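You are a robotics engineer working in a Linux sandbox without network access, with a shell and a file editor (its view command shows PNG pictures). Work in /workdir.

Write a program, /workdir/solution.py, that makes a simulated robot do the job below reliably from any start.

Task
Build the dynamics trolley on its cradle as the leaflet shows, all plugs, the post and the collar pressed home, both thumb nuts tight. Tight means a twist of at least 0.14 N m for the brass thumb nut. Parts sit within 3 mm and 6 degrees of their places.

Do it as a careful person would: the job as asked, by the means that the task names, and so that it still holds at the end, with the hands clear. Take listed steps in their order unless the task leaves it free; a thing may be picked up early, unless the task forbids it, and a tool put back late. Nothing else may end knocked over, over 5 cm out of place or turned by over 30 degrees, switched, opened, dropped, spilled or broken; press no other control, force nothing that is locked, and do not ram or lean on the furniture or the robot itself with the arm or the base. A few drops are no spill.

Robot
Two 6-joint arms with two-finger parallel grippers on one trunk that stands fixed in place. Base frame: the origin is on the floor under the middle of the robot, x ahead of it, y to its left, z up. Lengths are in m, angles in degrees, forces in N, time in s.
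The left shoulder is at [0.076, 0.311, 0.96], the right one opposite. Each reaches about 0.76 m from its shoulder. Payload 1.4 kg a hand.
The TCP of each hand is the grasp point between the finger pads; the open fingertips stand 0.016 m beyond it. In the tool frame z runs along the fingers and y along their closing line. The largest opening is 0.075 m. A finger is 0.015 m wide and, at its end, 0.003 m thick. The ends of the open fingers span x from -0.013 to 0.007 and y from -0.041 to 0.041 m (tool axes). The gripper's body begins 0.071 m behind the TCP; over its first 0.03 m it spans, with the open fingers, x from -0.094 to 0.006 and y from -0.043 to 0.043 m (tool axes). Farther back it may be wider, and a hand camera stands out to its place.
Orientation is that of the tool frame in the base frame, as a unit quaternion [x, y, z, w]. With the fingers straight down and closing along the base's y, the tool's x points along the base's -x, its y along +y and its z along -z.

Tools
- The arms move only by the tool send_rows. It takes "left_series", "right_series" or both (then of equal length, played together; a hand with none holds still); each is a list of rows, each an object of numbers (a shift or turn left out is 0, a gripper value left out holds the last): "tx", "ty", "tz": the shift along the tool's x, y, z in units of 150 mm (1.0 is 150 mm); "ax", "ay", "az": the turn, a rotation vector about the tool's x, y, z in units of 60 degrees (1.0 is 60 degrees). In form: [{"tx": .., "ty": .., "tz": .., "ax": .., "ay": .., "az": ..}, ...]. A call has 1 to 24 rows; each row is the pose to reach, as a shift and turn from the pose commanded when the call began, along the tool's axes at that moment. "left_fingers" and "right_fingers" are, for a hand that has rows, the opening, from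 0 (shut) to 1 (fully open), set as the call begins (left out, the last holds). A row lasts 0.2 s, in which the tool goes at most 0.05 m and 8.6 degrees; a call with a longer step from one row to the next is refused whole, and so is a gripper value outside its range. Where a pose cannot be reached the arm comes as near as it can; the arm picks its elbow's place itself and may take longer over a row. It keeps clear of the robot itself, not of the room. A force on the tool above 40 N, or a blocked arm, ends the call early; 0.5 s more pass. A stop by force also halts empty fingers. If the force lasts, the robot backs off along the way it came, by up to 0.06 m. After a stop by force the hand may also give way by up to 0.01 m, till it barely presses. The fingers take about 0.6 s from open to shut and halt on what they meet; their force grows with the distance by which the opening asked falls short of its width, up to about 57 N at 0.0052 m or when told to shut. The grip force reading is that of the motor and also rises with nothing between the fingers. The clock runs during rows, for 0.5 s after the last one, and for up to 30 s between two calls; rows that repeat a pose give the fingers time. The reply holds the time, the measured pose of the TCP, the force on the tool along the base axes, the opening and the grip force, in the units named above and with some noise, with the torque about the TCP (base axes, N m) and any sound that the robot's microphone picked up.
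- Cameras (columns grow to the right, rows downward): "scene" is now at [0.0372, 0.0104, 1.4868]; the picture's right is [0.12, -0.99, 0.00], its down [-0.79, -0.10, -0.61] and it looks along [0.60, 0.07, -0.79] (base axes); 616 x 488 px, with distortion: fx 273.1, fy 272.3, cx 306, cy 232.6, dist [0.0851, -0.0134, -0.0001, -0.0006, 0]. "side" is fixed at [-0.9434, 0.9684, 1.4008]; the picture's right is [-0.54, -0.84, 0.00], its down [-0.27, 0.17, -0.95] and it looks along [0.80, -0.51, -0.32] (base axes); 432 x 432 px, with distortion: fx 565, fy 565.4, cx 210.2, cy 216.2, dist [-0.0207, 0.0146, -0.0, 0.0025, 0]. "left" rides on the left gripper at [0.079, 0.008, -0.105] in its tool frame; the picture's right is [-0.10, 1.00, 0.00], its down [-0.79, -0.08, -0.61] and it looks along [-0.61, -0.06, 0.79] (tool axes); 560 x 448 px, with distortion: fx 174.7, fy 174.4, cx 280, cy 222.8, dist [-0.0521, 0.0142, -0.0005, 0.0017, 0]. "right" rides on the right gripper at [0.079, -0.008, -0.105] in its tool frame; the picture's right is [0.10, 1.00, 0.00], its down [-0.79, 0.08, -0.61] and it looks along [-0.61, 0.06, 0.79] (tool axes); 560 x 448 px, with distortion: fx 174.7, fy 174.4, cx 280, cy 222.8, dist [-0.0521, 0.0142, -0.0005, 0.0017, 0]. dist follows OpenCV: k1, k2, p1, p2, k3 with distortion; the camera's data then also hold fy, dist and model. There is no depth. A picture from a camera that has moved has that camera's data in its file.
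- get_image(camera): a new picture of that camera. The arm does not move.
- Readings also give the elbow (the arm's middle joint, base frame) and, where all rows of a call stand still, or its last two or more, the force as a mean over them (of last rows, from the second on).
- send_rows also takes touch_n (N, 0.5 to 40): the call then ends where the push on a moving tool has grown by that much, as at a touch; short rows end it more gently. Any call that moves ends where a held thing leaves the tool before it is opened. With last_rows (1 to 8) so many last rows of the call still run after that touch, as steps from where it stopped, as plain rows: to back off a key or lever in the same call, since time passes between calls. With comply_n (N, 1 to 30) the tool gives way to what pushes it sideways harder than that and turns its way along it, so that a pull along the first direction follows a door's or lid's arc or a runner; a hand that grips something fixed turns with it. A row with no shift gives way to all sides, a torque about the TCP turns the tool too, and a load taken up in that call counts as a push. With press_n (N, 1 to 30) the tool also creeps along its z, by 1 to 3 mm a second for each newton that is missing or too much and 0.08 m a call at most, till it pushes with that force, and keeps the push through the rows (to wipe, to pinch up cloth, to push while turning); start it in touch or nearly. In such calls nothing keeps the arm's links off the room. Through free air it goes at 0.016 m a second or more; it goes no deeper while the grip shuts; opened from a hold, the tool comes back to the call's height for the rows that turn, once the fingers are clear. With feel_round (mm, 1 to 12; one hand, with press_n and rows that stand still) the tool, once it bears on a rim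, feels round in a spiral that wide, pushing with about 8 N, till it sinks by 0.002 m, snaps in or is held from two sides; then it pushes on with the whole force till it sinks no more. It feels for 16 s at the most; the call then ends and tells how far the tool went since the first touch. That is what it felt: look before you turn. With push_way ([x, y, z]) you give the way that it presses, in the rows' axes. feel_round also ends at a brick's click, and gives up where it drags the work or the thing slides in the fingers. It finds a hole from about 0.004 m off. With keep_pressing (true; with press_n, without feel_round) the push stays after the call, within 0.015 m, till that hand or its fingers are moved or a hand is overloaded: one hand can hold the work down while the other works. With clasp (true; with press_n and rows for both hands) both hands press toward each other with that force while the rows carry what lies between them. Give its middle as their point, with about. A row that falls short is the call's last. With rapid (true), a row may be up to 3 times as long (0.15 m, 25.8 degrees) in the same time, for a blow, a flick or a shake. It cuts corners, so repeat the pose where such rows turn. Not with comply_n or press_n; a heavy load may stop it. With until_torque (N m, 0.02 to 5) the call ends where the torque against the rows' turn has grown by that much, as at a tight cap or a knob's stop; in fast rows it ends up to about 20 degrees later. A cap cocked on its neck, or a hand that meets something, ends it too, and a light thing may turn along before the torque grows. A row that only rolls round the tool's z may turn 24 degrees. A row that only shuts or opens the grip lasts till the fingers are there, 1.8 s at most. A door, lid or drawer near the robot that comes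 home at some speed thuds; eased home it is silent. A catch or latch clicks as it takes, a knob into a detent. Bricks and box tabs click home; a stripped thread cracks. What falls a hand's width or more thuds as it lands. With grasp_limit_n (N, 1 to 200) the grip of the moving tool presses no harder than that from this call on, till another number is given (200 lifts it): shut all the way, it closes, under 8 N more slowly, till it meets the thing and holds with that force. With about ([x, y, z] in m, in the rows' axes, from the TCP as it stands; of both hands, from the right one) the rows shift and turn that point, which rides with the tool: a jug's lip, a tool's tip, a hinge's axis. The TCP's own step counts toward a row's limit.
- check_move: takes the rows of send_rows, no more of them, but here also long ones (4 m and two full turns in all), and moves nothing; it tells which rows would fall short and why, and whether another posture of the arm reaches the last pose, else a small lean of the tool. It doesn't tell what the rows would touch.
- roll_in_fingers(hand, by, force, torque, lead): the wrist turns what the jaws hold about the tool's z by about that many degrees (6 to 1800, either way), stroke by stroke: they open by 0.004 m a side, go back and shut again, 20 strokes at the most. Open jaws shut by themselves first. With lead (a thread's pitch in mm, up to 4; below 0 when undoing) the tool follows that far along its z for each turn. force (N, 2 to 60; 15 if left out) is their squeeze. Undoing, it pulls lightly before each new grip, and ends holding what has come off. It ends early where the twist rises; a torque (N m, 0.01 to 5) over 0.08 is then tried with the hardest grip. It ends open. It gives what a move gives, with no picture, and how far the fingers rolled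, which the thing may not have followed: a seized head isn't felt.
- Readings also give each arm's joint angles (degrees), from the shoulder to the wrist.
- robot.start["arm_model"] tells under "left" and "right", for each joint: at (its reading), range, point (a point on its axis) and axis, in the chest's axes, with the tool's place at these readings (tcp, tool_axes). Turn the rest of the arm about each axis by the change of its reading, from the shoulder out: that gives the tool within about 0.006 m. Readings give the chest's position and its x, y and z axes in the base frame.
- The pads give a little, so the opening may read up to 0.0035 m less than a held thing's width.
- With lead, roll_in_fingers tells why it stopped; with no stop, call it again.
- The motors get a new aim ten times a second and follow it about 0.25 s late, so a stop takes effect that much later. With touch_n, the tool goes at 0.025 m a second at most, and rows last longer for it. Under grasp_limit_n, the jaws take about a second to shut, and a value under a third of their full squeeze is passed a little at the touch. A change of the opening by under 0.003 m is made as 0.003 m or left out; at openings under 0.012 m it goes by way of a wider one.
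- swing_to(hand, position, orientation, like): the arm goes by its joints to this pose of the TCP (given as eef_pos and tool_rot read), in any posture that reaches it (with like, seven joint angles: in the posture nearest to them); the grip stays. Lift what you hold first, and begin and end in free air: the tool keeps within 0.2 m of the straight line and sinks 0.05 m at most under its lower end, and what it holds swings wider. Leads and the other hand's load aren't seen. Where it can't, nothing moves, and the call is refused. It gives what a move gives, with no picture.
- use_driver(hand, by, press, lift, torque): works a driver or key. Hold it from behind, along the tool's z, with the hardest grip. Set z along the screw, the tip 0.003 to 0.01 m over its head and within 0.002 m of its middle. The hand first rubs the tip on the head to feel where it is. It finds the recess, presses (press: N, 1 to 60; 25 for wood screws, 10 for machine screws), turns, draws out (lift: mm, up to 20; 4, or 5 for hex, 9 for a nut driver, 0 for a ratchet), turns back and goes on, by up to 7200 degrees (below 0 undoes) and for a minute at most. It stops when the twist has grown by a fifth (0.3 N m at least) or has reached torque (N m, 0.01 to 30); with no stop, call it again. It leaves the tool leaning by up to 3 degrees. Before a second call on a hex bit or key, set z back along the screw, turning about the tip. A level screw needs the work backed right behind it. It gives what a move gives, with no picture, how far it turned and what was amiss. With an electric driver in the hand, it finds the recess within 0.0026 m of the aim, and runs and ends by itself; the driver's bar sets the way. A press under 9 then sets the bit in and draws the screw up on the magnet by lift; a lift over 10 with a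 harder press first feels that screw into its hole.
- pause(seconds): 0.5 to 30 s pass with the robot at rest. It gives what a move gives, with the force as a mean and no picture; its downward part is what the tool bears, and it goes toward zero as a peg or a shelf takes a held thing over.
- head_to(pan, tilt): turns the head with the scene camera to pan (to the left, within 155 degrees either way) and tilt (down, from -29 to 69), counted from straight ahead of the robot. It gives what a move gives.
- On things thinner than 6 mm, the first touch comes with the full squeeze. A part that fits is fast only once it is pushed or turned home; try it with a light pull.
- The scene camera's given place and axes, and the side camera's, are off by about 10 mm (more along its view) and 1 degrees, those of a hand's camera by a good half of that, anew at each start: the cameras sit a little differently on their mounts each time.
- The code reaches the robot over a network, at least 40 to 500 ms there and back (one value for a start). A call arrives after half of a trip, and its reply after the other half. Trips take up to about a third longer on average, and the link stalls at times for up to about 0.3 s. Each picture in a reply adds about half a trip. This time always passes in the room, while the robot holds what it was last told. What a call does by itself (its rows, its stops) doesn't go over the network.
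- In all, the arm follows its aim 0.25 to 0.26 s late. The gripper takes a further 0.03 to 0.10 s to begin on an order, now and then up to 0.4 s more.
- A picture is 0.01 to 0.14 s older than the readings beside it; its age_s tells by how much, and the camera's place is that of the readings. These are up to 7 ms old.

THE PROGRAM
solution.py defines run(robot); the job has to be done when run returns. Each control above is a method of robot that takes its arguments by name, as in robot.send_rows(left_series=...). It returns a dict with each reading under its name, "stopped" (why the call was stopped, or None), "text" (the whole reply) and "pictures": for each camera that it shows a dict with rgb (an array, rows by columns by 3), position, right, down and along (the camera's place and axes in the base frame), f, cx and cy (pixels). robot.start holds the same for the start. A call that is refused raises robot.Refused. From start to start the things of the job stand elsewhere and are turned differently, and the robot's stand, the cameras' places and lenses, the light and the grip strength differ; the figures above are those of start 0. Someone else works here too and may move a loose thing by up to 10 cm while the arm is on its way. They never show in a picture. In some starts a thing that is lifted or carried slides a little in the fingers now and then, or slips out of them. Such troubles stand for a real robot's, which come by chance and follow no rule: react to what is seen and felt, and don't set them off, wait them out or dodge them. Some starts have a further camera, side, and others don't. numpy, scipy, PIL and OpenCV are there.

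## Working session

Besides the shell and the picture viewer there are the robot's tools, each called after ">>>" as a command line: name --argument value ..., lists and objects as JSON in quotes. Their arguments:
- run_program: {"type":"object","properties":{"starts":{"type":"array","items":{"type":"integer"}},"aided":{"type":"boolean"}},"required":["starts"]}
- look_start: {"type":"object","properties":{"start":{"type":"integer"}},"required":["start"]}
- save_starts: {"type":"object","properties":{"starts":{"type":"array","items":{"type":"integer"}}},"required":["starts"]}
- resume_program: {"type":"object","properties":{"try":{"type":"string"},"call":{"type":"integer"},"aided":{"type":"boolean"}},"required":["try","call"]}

Start 0 reads:
time_s: 0.0
left_eef_pos: [0.2575, 0.4675, 0.9895]
left_tool_rot: [-0.004, 1.0, 0.002, -0.005]
left_ft_force: [0.8, 0.2, 0.0]
left_ft_torque: [0.0, 0.02, -0.02]
left_opening: 0.0749
left_grasp_force: 0.0
left_joint angles: [-34.6, 5.2, 0.0, 97.1, 78.2, 90.5, -34.1]
left_elbow: [0.096, 0.3251, 1.2231]
right_eef_pos: [0.2659, -0.4569, 0.9874]
right_tool_rot: [0.005, 1.0, -0.005, -0.004]
right_ft_force: [0.6, 0.4, -1.0]
right_ft_torque: [-0.03, 0.0, -0.01]
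right_opening: 0.0749
right_grasp_force: 0.1
right_joint angles: [-31.8, 5.1, 0.0, 97.7, 77.3, 90.7, -31.2]
right_elbow: [0.0969, -0.3232, 1.223]
chest position: [0.0, 0.0, 0.96]
chest axes: [[1.0, -0.0004, 0.0], [0.0004, 1.0, 0.0], [0.0, 0.0, 1.0]]
head pan, tilt: [7.1, 52.5]
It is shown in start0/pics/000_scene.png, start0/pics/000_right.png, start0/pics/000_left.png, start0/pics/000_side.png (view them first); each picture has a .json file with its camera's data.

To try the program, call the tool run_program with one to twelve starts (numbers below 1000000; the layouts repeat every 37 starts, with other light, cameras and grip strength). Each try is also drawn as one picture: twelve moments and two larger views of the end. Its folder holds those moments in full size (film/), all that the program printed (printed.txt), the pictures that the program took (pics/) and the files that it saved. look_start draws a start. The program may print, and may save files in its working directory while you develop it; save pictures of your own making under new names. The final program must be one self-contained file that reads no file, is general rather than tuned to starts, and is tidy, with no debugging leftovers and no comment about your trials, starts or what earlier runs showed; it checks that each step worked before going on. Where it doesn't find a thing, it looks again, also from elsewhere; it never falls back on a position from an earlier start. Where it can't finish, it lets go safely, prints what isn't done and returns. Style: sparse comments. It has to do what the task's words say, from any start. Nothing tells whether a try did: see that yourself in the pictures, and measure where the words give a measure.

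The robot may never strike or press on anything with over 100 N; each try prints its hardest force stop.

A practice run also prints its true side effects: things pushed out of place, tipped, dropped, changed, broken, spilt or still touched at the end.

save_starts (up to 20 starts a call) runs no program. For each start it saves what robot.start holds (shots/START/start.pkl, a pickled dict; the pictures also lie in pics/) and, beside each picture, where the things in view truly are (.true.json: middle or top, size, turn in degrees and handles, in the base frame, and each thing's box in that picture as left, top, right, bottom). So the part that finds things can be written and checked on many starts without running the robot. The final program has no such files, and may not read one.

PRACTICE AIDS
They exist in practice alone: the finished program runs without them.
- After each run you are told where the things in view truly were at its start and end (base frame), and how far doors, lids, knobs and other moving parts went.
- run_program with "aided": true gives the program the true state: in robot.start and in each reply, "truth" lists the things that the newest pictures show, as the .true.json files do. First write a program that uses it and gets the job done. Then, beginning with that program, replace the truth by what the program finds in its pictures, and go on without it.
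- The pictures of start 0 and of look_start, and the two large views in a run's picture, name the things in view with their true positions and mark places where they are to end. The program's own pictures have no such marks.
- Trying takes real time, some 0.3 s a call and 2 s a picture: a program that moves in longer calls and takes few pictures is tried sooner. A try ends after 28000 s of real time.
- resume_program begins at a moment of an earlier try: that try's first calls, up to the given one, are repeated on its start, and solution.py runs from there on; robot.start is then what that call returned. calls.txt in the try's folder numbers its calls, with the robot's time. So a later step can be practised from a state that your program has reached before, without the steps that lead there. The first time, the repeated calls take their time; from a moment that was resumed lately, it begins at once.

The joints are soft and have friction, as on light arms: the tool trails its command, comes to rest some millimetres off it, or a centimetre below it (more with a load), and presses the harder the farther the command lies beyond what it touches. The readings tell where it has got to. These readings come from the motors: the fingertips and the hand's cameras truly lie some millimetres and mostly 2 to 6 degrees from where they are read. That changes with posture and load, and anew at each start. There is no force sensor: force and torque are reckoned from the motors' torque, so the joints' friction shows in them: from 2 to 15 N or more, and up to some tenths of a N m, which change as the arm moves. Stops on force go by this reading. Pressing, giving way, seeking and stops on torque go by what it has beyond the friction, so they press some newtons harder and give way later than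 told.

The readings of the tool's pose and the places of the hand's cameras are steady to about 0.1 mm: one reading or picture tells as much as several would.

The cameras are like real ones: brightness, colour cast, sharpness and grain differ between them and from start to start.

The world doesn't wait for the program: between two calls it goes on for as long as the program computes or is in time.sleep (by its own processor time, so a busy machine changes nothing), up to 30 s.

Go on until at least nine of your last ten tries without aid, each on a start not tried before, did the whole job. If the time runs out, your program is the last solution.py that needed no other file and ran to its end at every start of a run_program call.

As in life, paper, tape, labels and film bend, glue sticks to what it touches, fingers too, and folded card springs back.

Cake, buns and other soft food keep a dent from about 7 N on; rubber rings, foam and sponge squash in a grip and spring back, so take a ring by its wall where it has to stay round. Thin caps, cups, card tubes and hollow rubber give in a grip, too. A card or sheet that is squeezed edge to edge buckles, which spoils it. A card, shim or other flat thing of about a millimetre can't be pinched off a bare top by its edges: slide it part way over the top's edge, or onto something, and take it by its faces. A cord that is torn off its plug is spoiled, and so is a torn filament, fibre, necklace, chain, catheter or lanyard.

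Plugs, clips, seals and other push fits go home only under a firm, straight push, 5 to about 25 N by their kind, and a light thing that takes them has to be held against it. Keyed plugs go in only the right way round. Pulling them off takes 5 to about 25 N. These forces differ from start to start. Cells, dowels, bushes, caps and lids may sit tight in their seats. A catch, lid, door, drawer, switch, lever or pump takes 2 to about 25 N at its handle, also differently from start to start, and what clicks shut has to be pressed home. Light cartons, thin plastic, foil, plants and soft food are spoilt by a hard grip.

```bash
cd /workdir; ls -laR . | head -60; cat start0/pics/*.json; nproc; free -g; python3 -c "import cv2, scipy, numpy, sys; print(cv2.__version__, scipy.__version__, numpy.__version__, sys.version)"
```

```text
.:
total 16
drwxr-xr-x  4 agent agent 4096 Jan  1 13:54 .
drwxr-xr-x 22 root  root  4096 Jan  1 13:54 ..
drwxr-xr-x  2 agent agent 4096 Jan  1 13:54 pics
drwxr-xr-x  3 agent agent 4096 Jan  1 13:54 start0

./pics:
total 8
drwxr-xr-x 2 agent agent 4096 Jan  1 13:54 .
drwxr-xr-x 4 agent agent 4096 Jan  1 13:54 ..

./start0:
total 12
drwxr-xr-x 3 agent agent 4096 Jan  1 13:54 .
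drwxr-xr-x 4 agent agent 4096 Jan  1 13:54 ..
drwxr-xr-x 2 agent agent 4096 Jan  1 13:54 pics

./start0/pics:
total 1364
drwxr-xr-x 2 agent agent   4096 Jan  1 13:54 .
drwxr-xr-x 3 agent agent   4096 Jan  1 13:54 ..
-rw-r--r-- 1 agent agent    277 Jan  1  1970 000_left.json
-rw-r--r-- 1 agent agent 378136 Jan  1  1970 000_left.png
-rw-r--r-- 1 agent agent    278 Jan  1  1970 000_right.json
-rw-r--r-- 1 agent agent 333855 Jan  1  1970 000_right.png
-rw-r--r-- 1 agent agent    275 Jan  1  1970 000_scene.json
-rw-r--r-- 1 agent agent 408844 Jan  1  1970 000_scene.png
-rw-r--r-- 1 agent agent    276 Jan  1  1970 000_side.json
-rw-r--r-- 1 agent agent 244588 Jan  1  1970 000_side.png
{"position": [0.1792, 0.4742, 1.0957], "right": [0.0906, 0.9959, 0.0021], "down": [0.7937, -0.0735, 0.6038], "along": [0.6015, -0.053, -0.7971], "f": 174.7, "cx": 280.0, "cy": 222.8, "fy": 174.4, "dist": [-0.0521, 0.0142, -0.0005, 0.0017, 0], "model": "radial", "age_s": 0.023}{"position": [0.1879, -0.4636, 1.0934], "right": [-0.0861, 0.9962, -0.0092], "down": [0.7917, 0.0741, 0.6063], "along": [0.6047, 0.0449, -0.7951], "f": 174.7, "cx": 280.0, "cy": 222.8, "fy": 174.4, "dist": [-0.0521, 0.0142, -0.0005, 0.0017, 0], "model": "radial", "age_s": 0.04}{"position": [0.0372, 0.0104, 1.4868], "right": [0.1229, -0.9924, 0.0], "down": [-0.787, -0.0974, -0.6092], "along": [0.6046, 0.0748, -0.793], "f": 273.1, "cx": 306.0, "cy": 232.6, "fy": 272.3, "dist": [0.0851, -0.0134, -0.0001, -0.0006, 0], "model": "radial", "age_s": 0.03}{"position": [-0.9434, 0.9684, 1.4008], "right": [-0.5394, -0.8421, 0.0], "down": [-0.2672, 0.1712, -0.9483], "along": [0.7985, -0.5115, -0.3173], "f": 565.0, "cx": 210.2, "cy": 216.2, "fy": 565.4, "dist": [-0.0207, 0.0146, -0.0, 0.0025, 0], "model": "radial", "age_s": 0.091}2
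               total        used        free      shared  buff/cache   available
Mem:               3           0           3           0           0           3
Swap:              0           0           0
4.12.0 1.16.1 2.3.5 3.13.15 (main, Aug  5 2026, 12:25:43) [GCC 15.3.0]
```

View /workdir/start0/pics/000_scene.png

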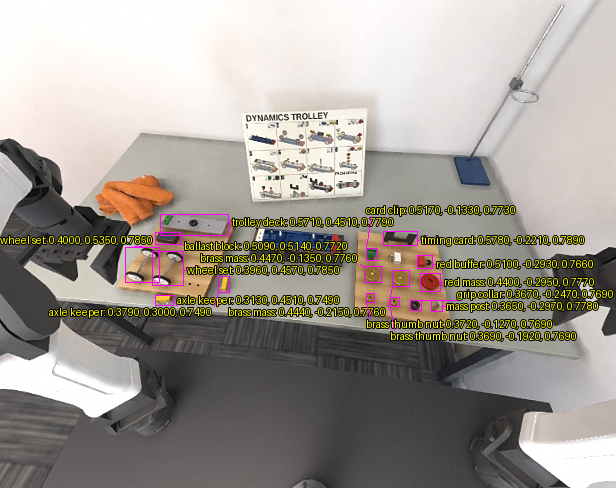

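View /workdir/start0/pics/000_right.png

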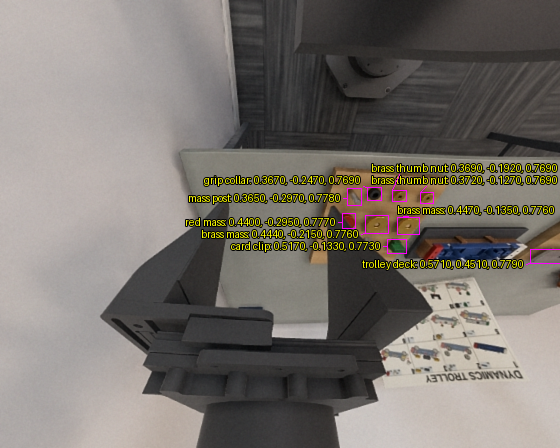

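View /workdir/start0/pics/000_left.png

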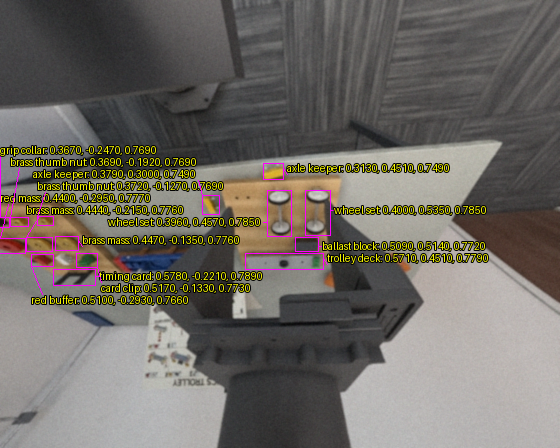

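View /workdir/start0/pics/000_side.png

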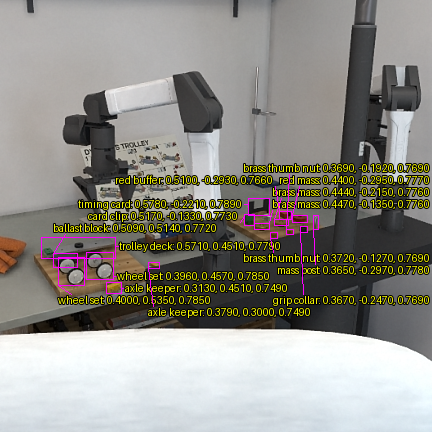

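>>> save_starts --starts '[0,1,2,3,4,5,6,7,8,9,10,11]'

```text
shots/0: start.pkl, pics/000_scene.true.json, pics/000_right.true.json, pics/000_left.true.json, pics/000_side.true.json
shots/1: start.pkl, pics/000_scene.true.json, pics/000_right.true.json, pics/000_left.true.json, pics/000_side.true.json
shots/2: start.pkl, pics/000_scene.true.json, pics/000_right.true.json, pics/000_left.true.json, pics/000_side.true.json
shots/3: start.pkl, pics/000_scene.true.json, pics/000_right.true.json, pics/000_left.true.json, pics/000_side.true.json
shots/4: start.pkl, pics/000_scene.true.json, pics/000_right.true.json, pics/000_left.true.json, pics/000_side.true.json
shots/5: start.pkl, pics/000_scene.true.json, pics/000_right.true.json, pics/000_left.true.json, pics/000_side.true.json
shots/6: start.pkl, pics/000_scene.true.json, pics/000_right.true.json, pics/000_left.true.json, pics/000_side.true.json
shots/7: start.pkl, pics/000_scene.true.json, pics/000_right.true.json, pics/000_left.true.json, pics/000_side.true.json
shots/8: start.pkl, pics/000_scene.true.json, pics/000_right.true.json, pics/000_left.true.json, pics/000_side.true.json
shots/9: start.pkl, pics/000_scene.true.json, pics/000_right.true.json, pics/000_left.true.json, pics/000_side.true.json
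shots/10: start.pkl, pics/000_scene.true.json, pics/000_right.true.json, pics/000_left.true.json, pics/000_side.true.json
shots/11: start.pkl, pics/000_scene.true.json, pics/000_right.true.json, pics/000_left.true.json, pics/000_side.true.json
```

```bash
cd /workdir; ls shots/0/pics; cat shots/0/pics/000_scene.true.json; echo; python3 -c "
import pickle
d=pickle.load(open('shots/0/start.pkl','rb'))
for k,v in d.items():
    if k=='pictures':
        for c,p in v.items(): print(c,{a:(b if a!='rgb' else b.shape) for a,b in p.items()})
    else: print(k,':',v)
"
```

```text
000_left.json
000_left.png
000_left.true.json
000_right.json
000_right.png
000_right.true.json
000_scene.json
000_scene.png
000_scene.true.json
000_side.json
000_side.png
000_side.true.json
{"time_s": 0.0, "things": [{"name": "wheel set", "centre": [0.4, 0.535, 0.785], "size": [0.046, 0.088, 0.046], "yaw": -93.0, "tilt": 2, "foot_top_z": [0.761, 0.809], "box": [125, 247, 159, 282]}, {"name": "wheel set", "centre": [0.396, 0.457, 0.785], "size": [0.046, 0.088, 0.046], "yaw": -93.0, "tilt": 2, "foot_top_z": [0.761, 0.809], "box": [152, 251, 183, 285]}, {"name": "ballast block", "centre": [0.509, 0.514, 0.772], "size": [0.06, 0.03, 0.02], "yaw": -93.0, "tilt": 0, "foot_top_z": [0.762, 0.782], "box": [155, 232, 180, 244]}, {"name": "trolley deck", "centre": [0.571, 0.451, 0.779], "size": [0.21, 0.054, 0.014], "yaw": -93.0, "tilt": 0, "foot_top_z": [0.772, 0.786], "box": [160, 214, 228, 235]}, {"name": "brass mass", "centre": [0.447, -0.135, 0.776], "size": [0.048, 0.048, 0.007], "yaw": 177.0, "tilt": 0, "foot_top_z": [0.772, 0.779], "box": [364, 266, 381, 282]}, {"name": "brass mass", "centre": [0.444, -0.215, 0.776], "size": [0.048, 0.048, 0.007], "yaw": 177.0, "tilt": 0, "foot_top_z": [0.772, 0.779], "box":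 [392, 270, 409, 286]}, {"name": "red mass", "centre": [0.44, -0.295, 0.777], "size": [0.048, 0.048, 0.011], "yaw": 177.0, "tilt": 0, "foot_top_z": [0.772, 0.783], "box": [420, 273, 440, 291]}, {"name": "timing card", "centre": [0.578, -0.221, 0.789], "size": [0.09, 0.002, 0.055], "yaw": -93.0, "tilt": 0, "foot_top_z": [0.762, 0.817], "box": [383, 231, 417, 245]}, {"name": "axle keeper", "centre": [0.313, 0.451, 0.749], "size": [0.04, 0.018, 0.024], "yaw": 100.0, "tilt": 90, "foot_top_z": [0.74, 0.758], "box": [155, 295, 173, 305]}, {"name": "brass thumb nut", "centre": [0.372, -0.127, 0.769], "size": [0.022, 0.022, 0.014], "yaw": 177.0, "tilt": 0, "foot_top_z": [0.762, 0.776], "box": [366, 293, 374, 302]}, {"name": "axle keeper", "centre": [0.379, 0.3, 0.749], "size": [0.04, 0.018, 0.024], "yaw": 6.0, "tilt": 90, "foot_top_z": [0.74, 0.758], "box": [218, 276, 229, 292]}, {"name": "brass thumb nut", "centre": [0.369, -0.192, 0.769], "size": [0.022, 0.022, 0.014], "yaw": 177.0, "tilt": 0, "foot_top_z": [0.762, 0.776], "box": [390, 297, 399, 306]}, {"name": "mass post", "centre": [0.365, -0.297, 0.778], "size": [0.012, 0.012, 0.059], "yaw": 177.0, "tilt": 0, "foot_top_z": [0.749, 0.808], "box": [431, 300, 442, 311]}, {"name": "grip collar", "centre": [0.367, -0.247, 0.769], "size": [0.024, 0.024, 0.014], "yaw": 177.0, "tilt": 0, "foot_top_z": [0.762, 0.776], "box": [410, 300, 421, 310]}, {"name": "card clip", "centre": [0.517, -0.133, 0.773], "size": [0.03, 0.028, 0.042], "yaw": -93.0, "tilt": 0, "foot_top_z": [0.752, 0.794], "box": [366, 248, 377, 260]}, {"name": "red buffer", "centre": [0.51, -0.293, 0.766], "size": [0.037, 0.032, 0.027], "yaw": -93.0, "tilt": 0, "foot_top_z": [0.752, 0.78], "box": [417, 255, 432, 268]}]}
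stopped : None
text : time_s: 0.0
left_eef_pos: [0.2575, 0.4675, 0.9895]
left_tool_rot: [-0.004, 1.0, 0.002, -0.005]
left_ft_force: [0.8, 0.2, 0.0]
left_ft_torque: [0.0, 0.02, -0.02]
left_opening: 0.0749
left_grasp_force: 0.0
left_joint angles: [-34.6, 5.2, 0.0, 97.1, 78.2, 90.5, -34.1]
left_elbow: [0.096, 0.3251, 1.2231]
right_eef_pos: [0.2659, -0.4569, 0.9874]
right_tool_rot: [0.005, 1.0, -0.005, -0.004]
right_ft_force: [0.6, 0.4, -1.0]
right_ft_torque: [-0.03, 0.0, -0.01]
right_opening: 0.0749
right_grasp_force: 0.1
right_joint angles: [-31.8, 5.1, 0.0, 97.7, 77.3, 90.7, -31.2]
right_elbow: [0.0969, -0.3232, 1.223]
chest position: [0.0, 0.0, 0.96]
chest axes: [[1.0, -0.0004, 0.0], [0.0004, 1.0, 0.0], [0.0, 0.0, 1.0]]
head pan, tilt: [7.1, 52.5]
time_s : 0.0
left_eef_pos : [0.2575, 0.4675, 0.9895]
left_tool_rot : [-0.004, 1.0, 0.002, -0.005]
left_ft_force : [0.8, 0.2, 0.0]
left_ft_torque : [0.0, 0.02, -0.02]
left_opening : 0.0749
left_grasp_force : 0.0
left_joint angles : [-34.6, 5.2, 0.0, 97.1, 78.2, 90.5, -34.1]
left_elbow : [0.096, 0.3251, 1.2231]
right_eef_pos : [0.2659, -0.4569, 0.9874]
right_tool_rot : [0.005, 1.0, -0.005, -0.004]
right_ft_force : [0.6, 0.4, -1.0]
right_ft_torque : [-0.03, 0.0, -0.01]
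right_opening : 0.0749
right_grasp_force : 0.1
right_joint angles : [-31.8, 5.1, 0.0, 97.7, 77.3, 90.7, -31.2]
right_elbow : [0.0969, -0.3232, 1.223]
chest position : [0.0, 0.0, 0.96]
chest axes : [[1.0, -0.0004, 0.0], [0.0004, 1.0, 0.0], [0.0, 0.0, 1.0]]
head pan, tilt : [7.1, 52.5]
scene {'position': array([0.0372, 0.0104, 1.4868]), 'right': array([ 0.1229, -0.9924,  0.    ]), 'down': array([-0.787 , -0.0974, -0.6092]), 'along': array([ 0.6046,  0.0748, -0.793 ]), 'f': 273.1, 'cx': 306.0, 'cy': 232.6, 'fy': 272.3, 'dist': array([ 0.0851, -0.0134, -0.0001, -0.0006,  0.    ]), 'model': 'radial', 'age_s': 0.03, 'rgb': (488, 616, 3)}
right {'position': array([ 0.1879, -0.4636,  1.0934]), 'right': array([-0.0861,  0.9962, -0.0092]), 'down': array([0.7917, 0.0741, 0.6063]), 'along': array([ 0.6047,  0.0449, -0.7951]), 'f': 174.7, 'cx': 280.0, 'cy': 222.8, 'fy': 174.4, 'dist': array([-0.0521,  0.0142, -0.0005,  0.0017,  0.    ]), 'model': 'radial', 'age_s': 0.04, 'rgb': (448, 560, 3)}
left {'position': array([0.1792, 0.4742, 1.0957]), 'right': array([0.0906, 0.9959, 0.0021]), 'down': array([ 0.7937, -0.0735,  0.6038]), 'along': array([ 0.6015, -0.053 , -0.7971]), 'f': 174.7, 'cx': 280.0, 'cy': 222.8, 'fy': 174.4, 'dist': array([-0.0521,  0.0142, -0.0005,  0.0017,  0.    ]), 'model': 'radial', 'age_s': 0.023, 'rgb': (448, 560, 3)}
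side {'position': array([-0.9434,  0.9684,  1.4008]), 'right': array([-0.5394, -0.8421,  0.    ]), 'down': array([-0.2672,  0.1712, -0.9483]), 'along': array([ 0.7985, -0.5115, -0.3173]), 'f': 565.0, 'cx': 210.2, 'cy': 216.2, 'fy': 565.4, 'dist': array([-0.0207,  0.0146, -0.    ,  0.0025,  0.    ]), 'model': 'radial', 'age_s': 0.091, 'rgb': (432, 432, 3)}
arm_model : {'left': {'at': [-34.6, 5.18, 0.0, 97.11, 78.17, 90.49, -34.1], 'range': [[-148.0, 173.0], [-88.0, 118.0], [0.0, 0.0], [2.0, 175.0], [-88.0, 88.0], [2.0, 178.0], [-118.0, 118.0]], 'point': [[0.06, 0.3, -0.0409], [0.0765, 0.3113, 0.0], [0.0765, 0.3113, 0.0], [0.0961, 0.3249, 0.2629], [0.3036, 0.4681, 0.2694], [0.3357, 0.4902, 0.1951], [0.3027, 0.4678, 0.1601]], 'axis': [[0.0, 0.0, -1.0], [-0.5679, 0.8231, 0.0], [0.0, 0.0, 0.0], [-0.5679, 0.8231, 0.0], [-0.5679, 0.8231, 0.0], [0.8231, 0.5679, -0.0079], [0.0114, -0.0025, 0.9999]], 'slides': [False, False, False, False, False, False, False], 'tcp': [0.2573, 0.4678, 0.0296], 'tool_axes': [[-0.9999, -0.0088, 0.0113], [-0.0088, 1.0, 0.0026], [-0.0114, 0.0025, -0.9999]]}, 'right': {'at': [-31.77, 5.09, 0.0, 97.67, 77.3, 90.73, -31.22], 'range': [[-148.0, 173.0], [-88.0, 118.0], [0.0, 0.0], [2.0, 175.0], [-88.0, 88.0], [2.0, 178.0], [-118.0, 118.0]], 'point': [[0.06, -0.3, -0.0409], [0.077, -0.3105, 0.0], [0.077, -0.3105, 0.0], [0.0969, -0.3228, 0.263], [0.3113, -0.4556, 0.2674], [0.3448, -0.4764, 0.1934], [0.311, -0.456, 0.1581]], 'axis': [[0.0, 0.0, 1.0], [0.5265, 0.8502, 0.0], [0.0, 0.0, 0.0], [0.5265, 0.8502, 0.0], [0.5265, 0.8502, 0.0], [-0.8502, 0.5265, 0.0009], [-0.0075, -0.0104, -0.9999]], 'slides': [False, False, False, False, False, False, False], 'tcp': [0.266, -0.4569, 0.0274], 'tool_axes': [[-0.9999, 0.0097, 0.0074], [0.0096, 0.9999, -0.0104], [-0.0075,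 -0.0104, -0.9999]]}}
```

```bash
cd /workdir; mkdir -p tmp; python3 -c "
import cv2, numpy as np
im=cv2.imread('shots/0/pics/000_scene.png')
c=im[90:340,90:470]
cv2.imwrite('tmp/a.png',cv2.resize(c,None,fx=4,fy=4,interpolation=cv2.INTER_CUBIC))
ims=[cv2.imread(f'shots/{i}/pics/000_scene.png') for i in range(12)]
print([i.shape for i in ims])
ims=[cv2.resize(i,(616,488)) for i in ims]
cv2.imwrite('tmp/b.png',np.vstack([np.hstack(ims[i*3:i*3+3]) for i in range(4)]))
"
```

```text
[(488, 616, 3), (488, 616, 3), (488, 616, 3), (488, 616, 3), (488, 616, 3), (488, 616, 3), (488, 616, 3), (488, 616, 3), (488, 616, 3), (488, 616, 3), (488, 616, 3), (488, 616, 3)]
```

View /workdir/tmp/a.png

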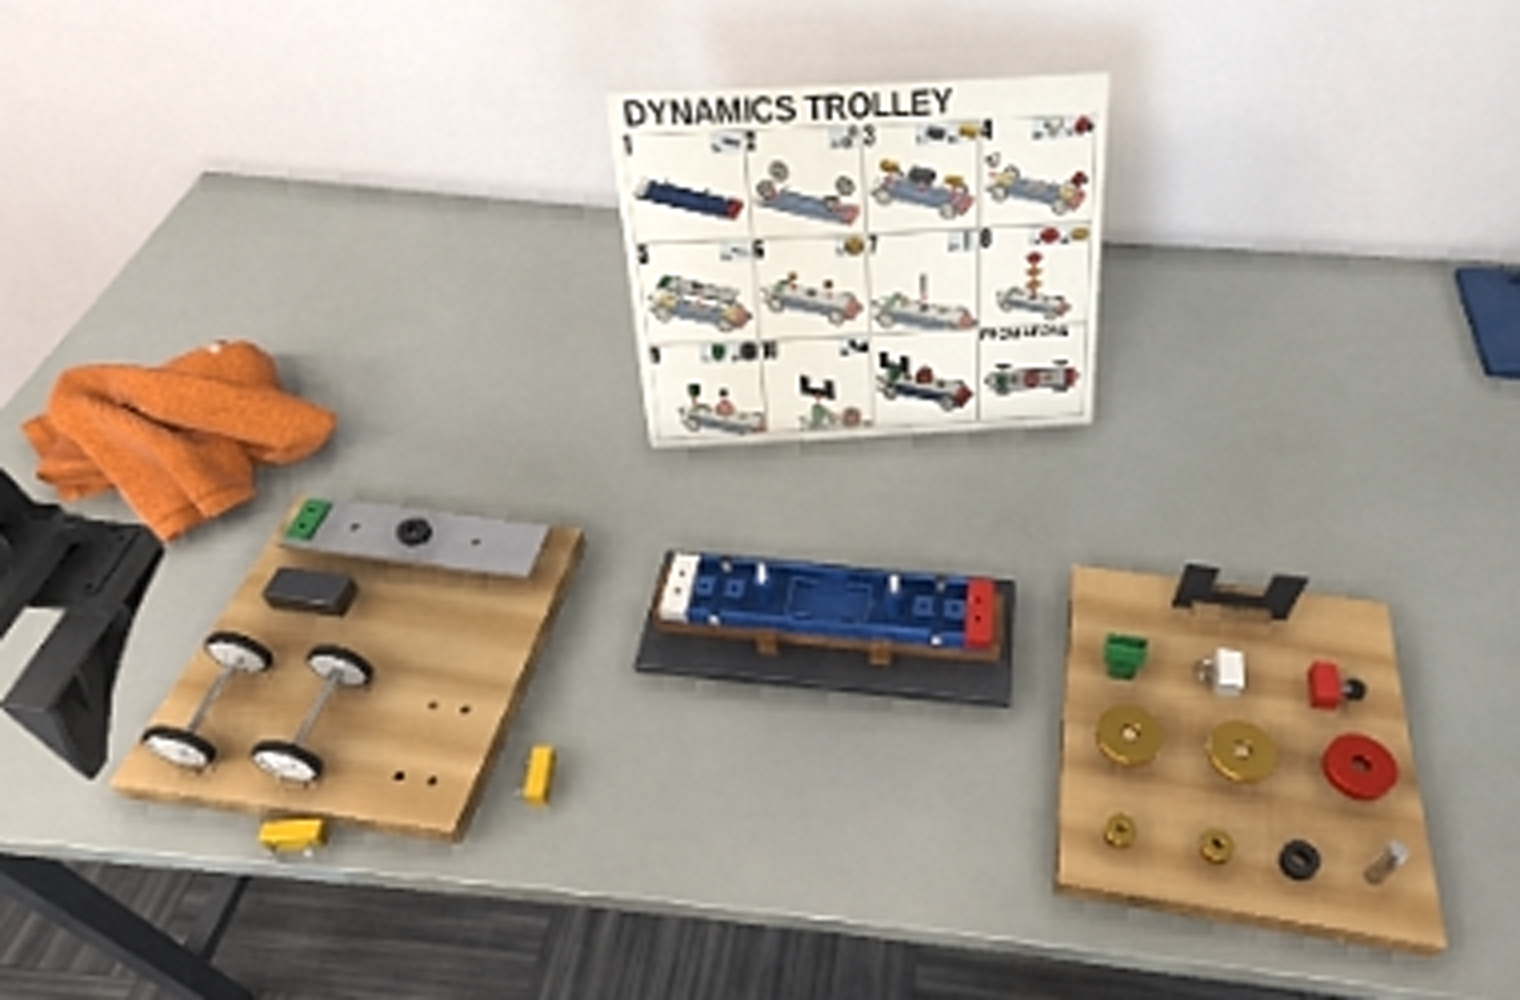

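View /workdir/tmp/b.png

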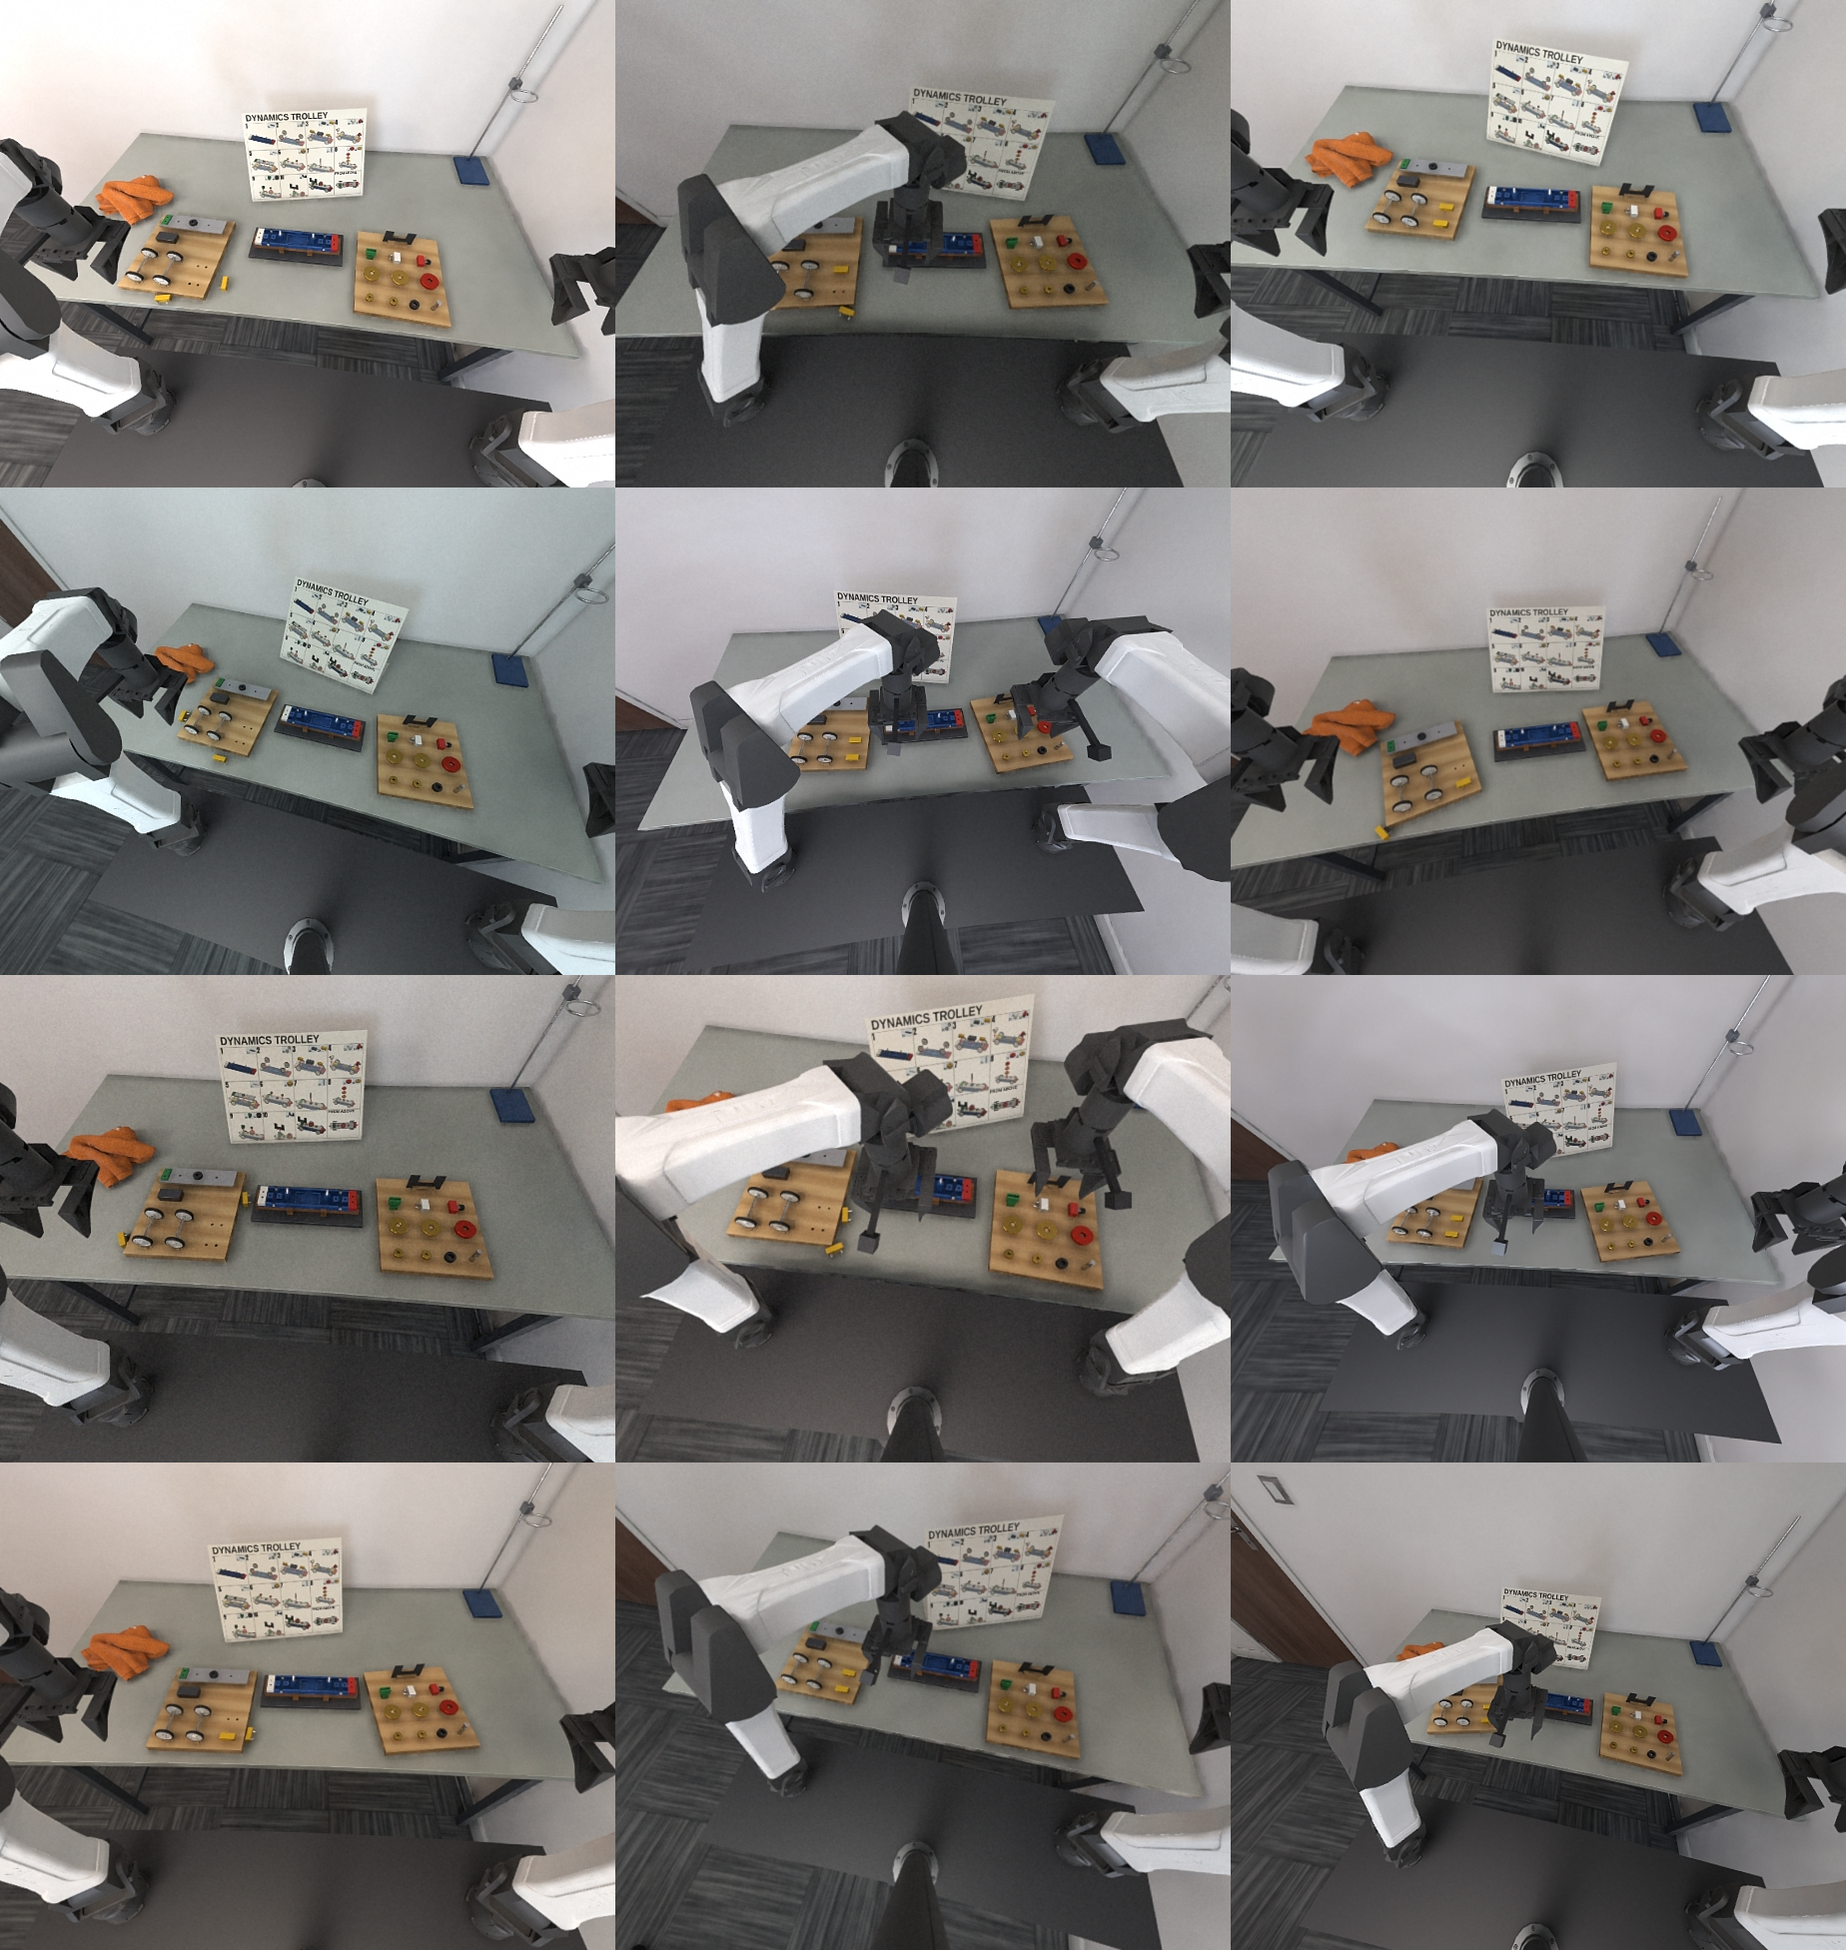

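>>> save_starts --starts '[12,13,14,15,16,17,18,19,20,21,22,23,24]'

```text
shots/12: start.pkl, pics/000_scene.true.json, pics/000_right.true.json, pics/000_left.true.json, pics/000_side.true.json
shots/13: start.pkl, pics/000_scene.true.json, pics/000_right.true.json, pics/000_left.true.json, pics/000_side.true.json
shots/14: start.pkl, pics/000_scene.true.json, pics/000_right.true.json, pics/000_left.true.json, pics/000_side.true.json
shots/15: start.pkl, pics/000_scene.true.json, pics/000_right.true.json, pics/000_left.true.json, pics/000_side.true.json
shots/16: start.pkl, pics/000_scene.true.json, pics/000_right.true.json, pics/000_left.true.json, pics/000_side.true.json
shots/17: start.pkl, pics/000_scene.true.json, pics/000_right.true.json, pics/000_left.true.json, pics/000_side.true.json
shots/18: start.pkl, pics/000_scene.true.json, pics/000_right.true.json, pics/000_left.true.json, pics/000_side.true.json
shots/19: start.pkl, pics/000_scene.true.json, pics/000_right.true.json, pics/000_left.true.json, pics/000_side.true.json
shots/20: start.pkl, pics/000_scene.true.json, pics/000_right.true.json, pics/000_left.true.json, pics/000_side.true.json
shots/21: start.pkl, pics/000_scene.true.json, pics/000_right.true.json, pics/000_left.true.json, pics/000_side.true.json
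shots/22: start.pkl, pics/000_scene.true.json, pics/000_right.true.json, pics/000_left.true.json, pics/000_side.true.json
shots/23: start.pkl, pics/000_scene.true.json, pics/000_right.true.json, pics/000_left.true.json, pics/000_side.true.json
shots/24: start.pkl, pics/000_scene.true.json, pics/000_right.true.json, pics/000_left.true.json, pics/000_side.true.json
```

>>> save_starts --starts '[25,26,27,28,29,30,31,32,33,34,35,36]'

```text
shots/25: start.pkl, pics/000_scene.true.json, pics/000_right.true.json, pics/000_left.true.json, pics/000_side.true.json
shots/26: start.pkl, pics/000_scene.true.json, pics/000_right.true.json, pics/000_left.true.json, pics/000_side.true.json
shots/27: start.pkl, pics/000_scene.true.json, pics/000_right.true.json, pics/000_left.true.json, pics/000_side.true.json
shots/28: start.pkl, pics/000_scene.true.json, pics/000_right.true.json, pics/000_left.true.json, pics/000_side.true.json
shots/29: start.pkl, pics/000_scene.true.json, pics/000_right.true.json, pics/000_left.true.json, pics/000_side.true.json
shots/30: start.pkl, pics/000_scene.true.json, pics/000_right.true.json, pics/000_left.true.json, pics/000_side.true.json
shots/31: start.pkl, pics/000_scene.true.json, pics/000_right.true.json, pics/000_left.true.json, pics/000_side.true.json
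shots/32: start.pkl, pics/000_scene.true.json, pics/000_right.true.json, pics/000_left.true.json, pics/000_side.true.json
shots/33: start.pkl, pics/000_scene.true.json, pics/000_right.true.json, pics/000_left.true.json, pics/000_side.true.json
shots/34: start.pkl, pics/000_scene.true.json, pics/000_right.true.json, pics/000_left.true.json, pics/000_side.true.json
shots/35: start.pkl, pics/000_scene.true.json, pics/000_right.true.json, pics/000_left.true.json, pics/000_side.true.json
shots/36: start.pkl, pics/000_scene.true.json, pics/000_right.true.json, pics/000_left.true.json, pics/000_side.true.json
```

```bash
cd /workdir; cat > tmp/tab.py <<'E'
import json,glob,pickle,numpy as np
for s in range(37):
    th=[]
    for c in ['scene','left','right','side']:
        try: t=json.load(open(f'shots/{s}/pics/000_{c}.true.json'))['things']
        except: continue
        for x in t:
            if not any(y['name']==x['name'] and np.allclose(y['centre'],x['centre'],atol=.002) for y in th): th.append(x)
    d=pickle.load(open(f'shots/{s}/start.pkl','rb'))
    def g(n): return [x for x in th if x['name']==n]
    def f(x): return '(%.3f %.3f %.3f y%d t%d)'%(*x['centre'],x['yaw'],x['tilt'])
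    print(s,len(th),'deck',*map(f,g('trolley deck')),'red',*map(f,g('red mass')),'keep',*map(f,g('axle keeper')), list(d['pictures'])[3:], sorted(set(x['name'] for x in th)-{'wheel set','ballast block','trolley deck','brass mass','red mass','timing card','axle keeper','brass thumb nut','mass post','grip collar','card clip','red buffer'}))
E
python3 tmp/tab.py
```

```text
0 16 deck (0.571 0.451 0.779 y-93 t0) red (0.440 -0.295 0.777 y177 t0) keep (0.313 0.451 0.749 y100 t90) (0.379 0.300 0.749 y6 t90) ['side'] []
1 16 deck (0.498 0.298 0.779 y-87 t0) red (0.393 -0.444 0.777 y-176 t0) keep (0.243 0.181 0.749 y71 t90) (0.357 0.209 0.764 y-87 t0) ['side'] []
2 16 deck (0.694 0.375 0.779 y-93 t0) red (0.488 -0.333 0.777 y176 t0) keep (0.484 0.305 0.764 y-93 t0) (0.544 0.301 0.764 y-93 t0) ['side'] []
3 16 deck (0.559 0.414 0.779 y-92 t0) red (0.444 -0.306 0.777 y-174 t0) keep (0.292 0.380 0.749 y-90 t90) (0.406 0.571 0.749 y-172 t90) ['side'] []
4 16 deck (0.544 0.255 0.779 y-95 t0) red (0.379 -0.456 0.777 y-174 t0) keep (0.333 0.189 0.764 y-95 t0) (0.393 0.184 0.764 y-95 t0) ['side'] []
5 16 deck (0.586 0.272 0.779 y-75 t0) red (0.484 -0.486 0.777 y-179 t0) keep (0.410 0.139 0.764 y-75 t0) (0.314 0.338 0.749 y-138 t90) ['side'] []
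6 16 deck (0.598 0.365 0.779 y-90 t0) red (0.473 -0.345 0.777 y180 t0) keep (0.403 0.508 0.749 y-149 t90) (0.549 0.221 0.749 y-167 t90) ['side'] []
7 16 deck (0.498 0.365 0.779 y-90 t0) red (0.351 -0.347 0.777 y177 t0) keep (0.249 0.230 0.749 y123 t90) (0.345 0.223 0.749 y-169 t90) ['side'] []
8 16 deck (0.548 0.379 0.779 y-94 t0) red (0.424 -0.355 0.777 y-169 t0) keep (0.338 0.309 0.764 y-94 t0) (0.398 0.305 0.764 y-94 t0) ['side'] []
9 16 deck (0.621 0.299 0.779 y-91 t0) red (0.525 -0.391 0.777 y-173 t0) keep (0.414 0.221 0.764 y-91 t0) (0.431 0.163 0.749 y175 t90) ['side'] []
10 16 deck (0.550 0.393 0.779 y-92 t0) red (0.392 -0.341 0.777 y-179 t0) keep (0.343 0.316 0.764 y-92 t0) (0.403 0.314 0.764 y-92 t0) ['side'] []
11 16 deck (0.640 0.407 0.779 y-77 t0) red (0.515 -0.340 0.777 y177 t0) keep (0.458 0.281 0.764 y-77 t0) (0.516 0.295 0.764 y-77 t0) ['side'] []
12 16 deck (0.535 0.379 0.779 y-88 t0) red (0.421 -0.342 0.777 y-177 t0) keep (0.327 0.230 0.749 y28 t90) (0.392 0.291 0.764 y-88 t0) ['side'] []
13 16 deck (0.595 0.202 0.779 y-96 t0) red (0.401 -0.496 0.777 y-177 t0) keep (0.382 0.142 0.764 y-96 t0) (0.441 0.135 0.764 y-96 t0) ['side'] []
14 16 deck (0.672 0.352 0.779 y-96 t0) red (0.559 -0.350 0.777 y-172 t0) keep (0.459 0.292 0.764 y-96 t0) (0.518 0.286 0.764 y-96 t0) ['side'] []
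15 16 deck (0.617 0.292 0.779 y-85 t0) red (0.516 -0.451 0.777 y180 t0) keep (0.412 0.131 0.749 y-5 t90) (0.480 0.195 0.764 y-85 t0) ['side'] []
16 16 deck (0.672 0.353 0.779 y-93 t0) red (0.542 -0.398 0.777 y-174 t0) keep (0.463 0.282 0.764 y-93 t0) (0.523 0.279 0.764 y-93 t0) ['side'] []
17 16 deck (0.636 0.410 0.779 y-93 t0) red (0.455 -0.291 0.777 y-176 t0) keep (0.427 0.337 0.764 y-93 t0) (0.487 0.334 0.764 y-93 t0) ['side'] []
18 16 deck (0.560 0.284 0.779 y-97 t0) red (0.424 -0.441 0.777 y179 t0) keep (0.349 0.161 0.749 y-178 t90) (0.405 0.220 0.764 y-97 t0) ['side'] []
19 16 deck (0.531 0.304 0.779 y-91 t0) red (0.405 -0.396 0.777 y179 t0) keep (0.324 0.226 0.764 y-91 t0) (0.270 0.255 0.749 y105 t90) ['side'] []
20 16 deck (0.564 0.365 0.779 y-92 t0) red (0.489 -0.353 0.777 y-178 t0) keep (0.356 0.290 0.764 y-92 t0) (0.312 0.482 0.749 y-96 t90) ['side'] []
21 16 deck (0.645 0.254 0.779 y-96 t0) red (0.541 -0.448 0.777 y177 t0) keep (0.371 0.202 0.749 y-114 t90) (0.493 0.186 0.764 y-96 t0) ['side'] []
22 16 deck (0.487 0.366 0.779 y-92 t0) red (0.405 -0.347 0.777 y-178 t0) keep (0.279 0.291 0.764 y-92 t0) (0.346 0.232 0.749 y0 t90) ['side'] []
23 16 deck (0.463 0.395 0.779 y-89 t0) red (0.390 -0.291 0.777 y179 t0) keep (0.260 0.307 0.764 y-89 t0) (0.344 0.250 0.749 y-165 t90) ['side'] []
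24 16 deck (0.486 0.285 0.779 y-81 t0) red (0.408 -0.441 0.777 y-174 t0) keep (0.280 0.104 0.749 y19 t90) (0.240 0.175 0.749 y125 t90) ['side'] []
25 16 deck (0.521 0.399 0.779 y-87 t0) red (0.405 -0.349 0.777 y-172 t0) keep (0.321 0.305 0.764 y-87 t0) (0.381 0.309 0.764 y-87 t0) ['side'] []
26 16 deck (0.524 0.336 0.779 y-83 t0) red (0.357 -0.390 0.777 y-174 t0) keep (0.332 0.227 0.764 y-83 t0) (0.391 0.235 0.764 y-83 t0) ['side'] []
27 16 deck (0.479 0.292 0.779 y-93 t0) red (0.364 -0.442 0.777 y-178 t0) keep (0.270 0.219 0.764 y-93 t0) (0.330 0.216 0.764 y-93 t0) ['side'] []
28 16 deck (0.513 0.257 0.779 y-91 t0) red (0.446 -0.439 0.777 y-179 t0) keep (0.417 0.398 0.749 y-4 t90) (0.366 0.178 0.764 y-91 t0) ['side'] []
29 16 deck (0.563 0.280 0.779 y-87 t0) red (0.500 -0.439 0.777 y-176 t0) keep (0.400 0.117 0.749 y-2 t90) (0.422 0.190 0.764 y-87 t0) ['side'] []
30 16 deck (0.666 0.422 0.779 y-91 t0) red (0.519 -0.296 0.777 y-171 t0) keep (0.460 0.341 0.764 y-91 t0) (0.473 0.270 0.749 y29 t90) ['side'] []
31 16 deck (0.564 0.418 0.779 y-90 t0) red (0.504 -0.292 0.777 y-179 t0) keep (0.360 0.334 0.764 y-90 t0) (0.420 0.335 0.764 y-90 t0) ['side'] []
32 16 deck (0.600 0.265 0.779 y-102 t0) red (0.435 -0.453 0.777 y-178 t0) keep (0.382 0.226 0.764 y-102 t0) (0.441 0.214 0.764 y-102 t0) ['side'] []
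33 16 deck (0.648 0.265 0.779 y-90 t0) red (0.508 -0.446 0.777 y-179 t0) keep (0.443 0.182 0.764 y-90 t0) (0.580 0.121 0.749 y31 t90) ['side'] []
34 16 deck (0.602 0.397 0.779 y-89 t0) red (0.458 -0.282 0.777 y-177 t0) keep (0.399 0.310 0.764 y-89 t0) (0.339 0.352 0.749 y-86 t90) ['side'] []
35 16 deck (0.647 0.323 0.779 y-102 t0) red (0.502 -0.389 0.777 y-176 t0) keep (0.429 0.283 0.764 y-102 t0) (0.488 0.271 0.764 y-102 t0) ['side'] []
36 16 deck (0.551 0.334 0.779 y-92 t0) red (0.404 -0.396 0.777 y176 t0) keep (0.343 0.257 0.764 y-92 t0) (0.403 0.255 0.764 y-92 t0) ['side'] []
```

>>> look_start --start 2

```text
time_s: 0.0
left_eef_pos: [0.2738, 0.447, 0.9892]
left_tool_rot: [-0.004, 1.0, 0.003, -0.002]
left_ft_force: [1.0, -0.3, 0.1]
left_ft_torque: [-0.01, 0.02, -0.01]
left_opening: 0.075
left_grasp_force: 0.0
left_joint angles: [-29.5, 5.4, 0.0, 96.9, 77.7, 90.5, -28.9]
left_elbow: [0.0989, 0.322, 1.223]
right_eef_pos: [0.2454, -0.4706, 1.0306]
right_tool_rot: [0.005, 1.0, -0.003, 0.003]
right_ft_force: [-1.0, -0.8, -0.2]
right_ft_torque: [-0.02, -0.04, 0.05]
right_opening: 0.075
right_grasp_force: 0.1
right_joint angles: [-36.6, 3.7, 0.0, 89.2, 86.7, 90.1, -36.0]
right_elbow: [0.0889, -0.322, 1.223]
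chest position: [0.0003, -0.0002, 0.9599]
chest axes: [[1.0, -0.0004, 0.0], [0.0004, 1.0, 0.0], [0.0, 0.0, 1.0]]
head pan, tilt: [3.1, 57.6]
pictures: runs/004_start2/pics/000_scene.png, runs/004_start2/pics/000_right.png, runs/004_start2/pics/000_left.png, runs/004_start2/pics/000_side.png
```

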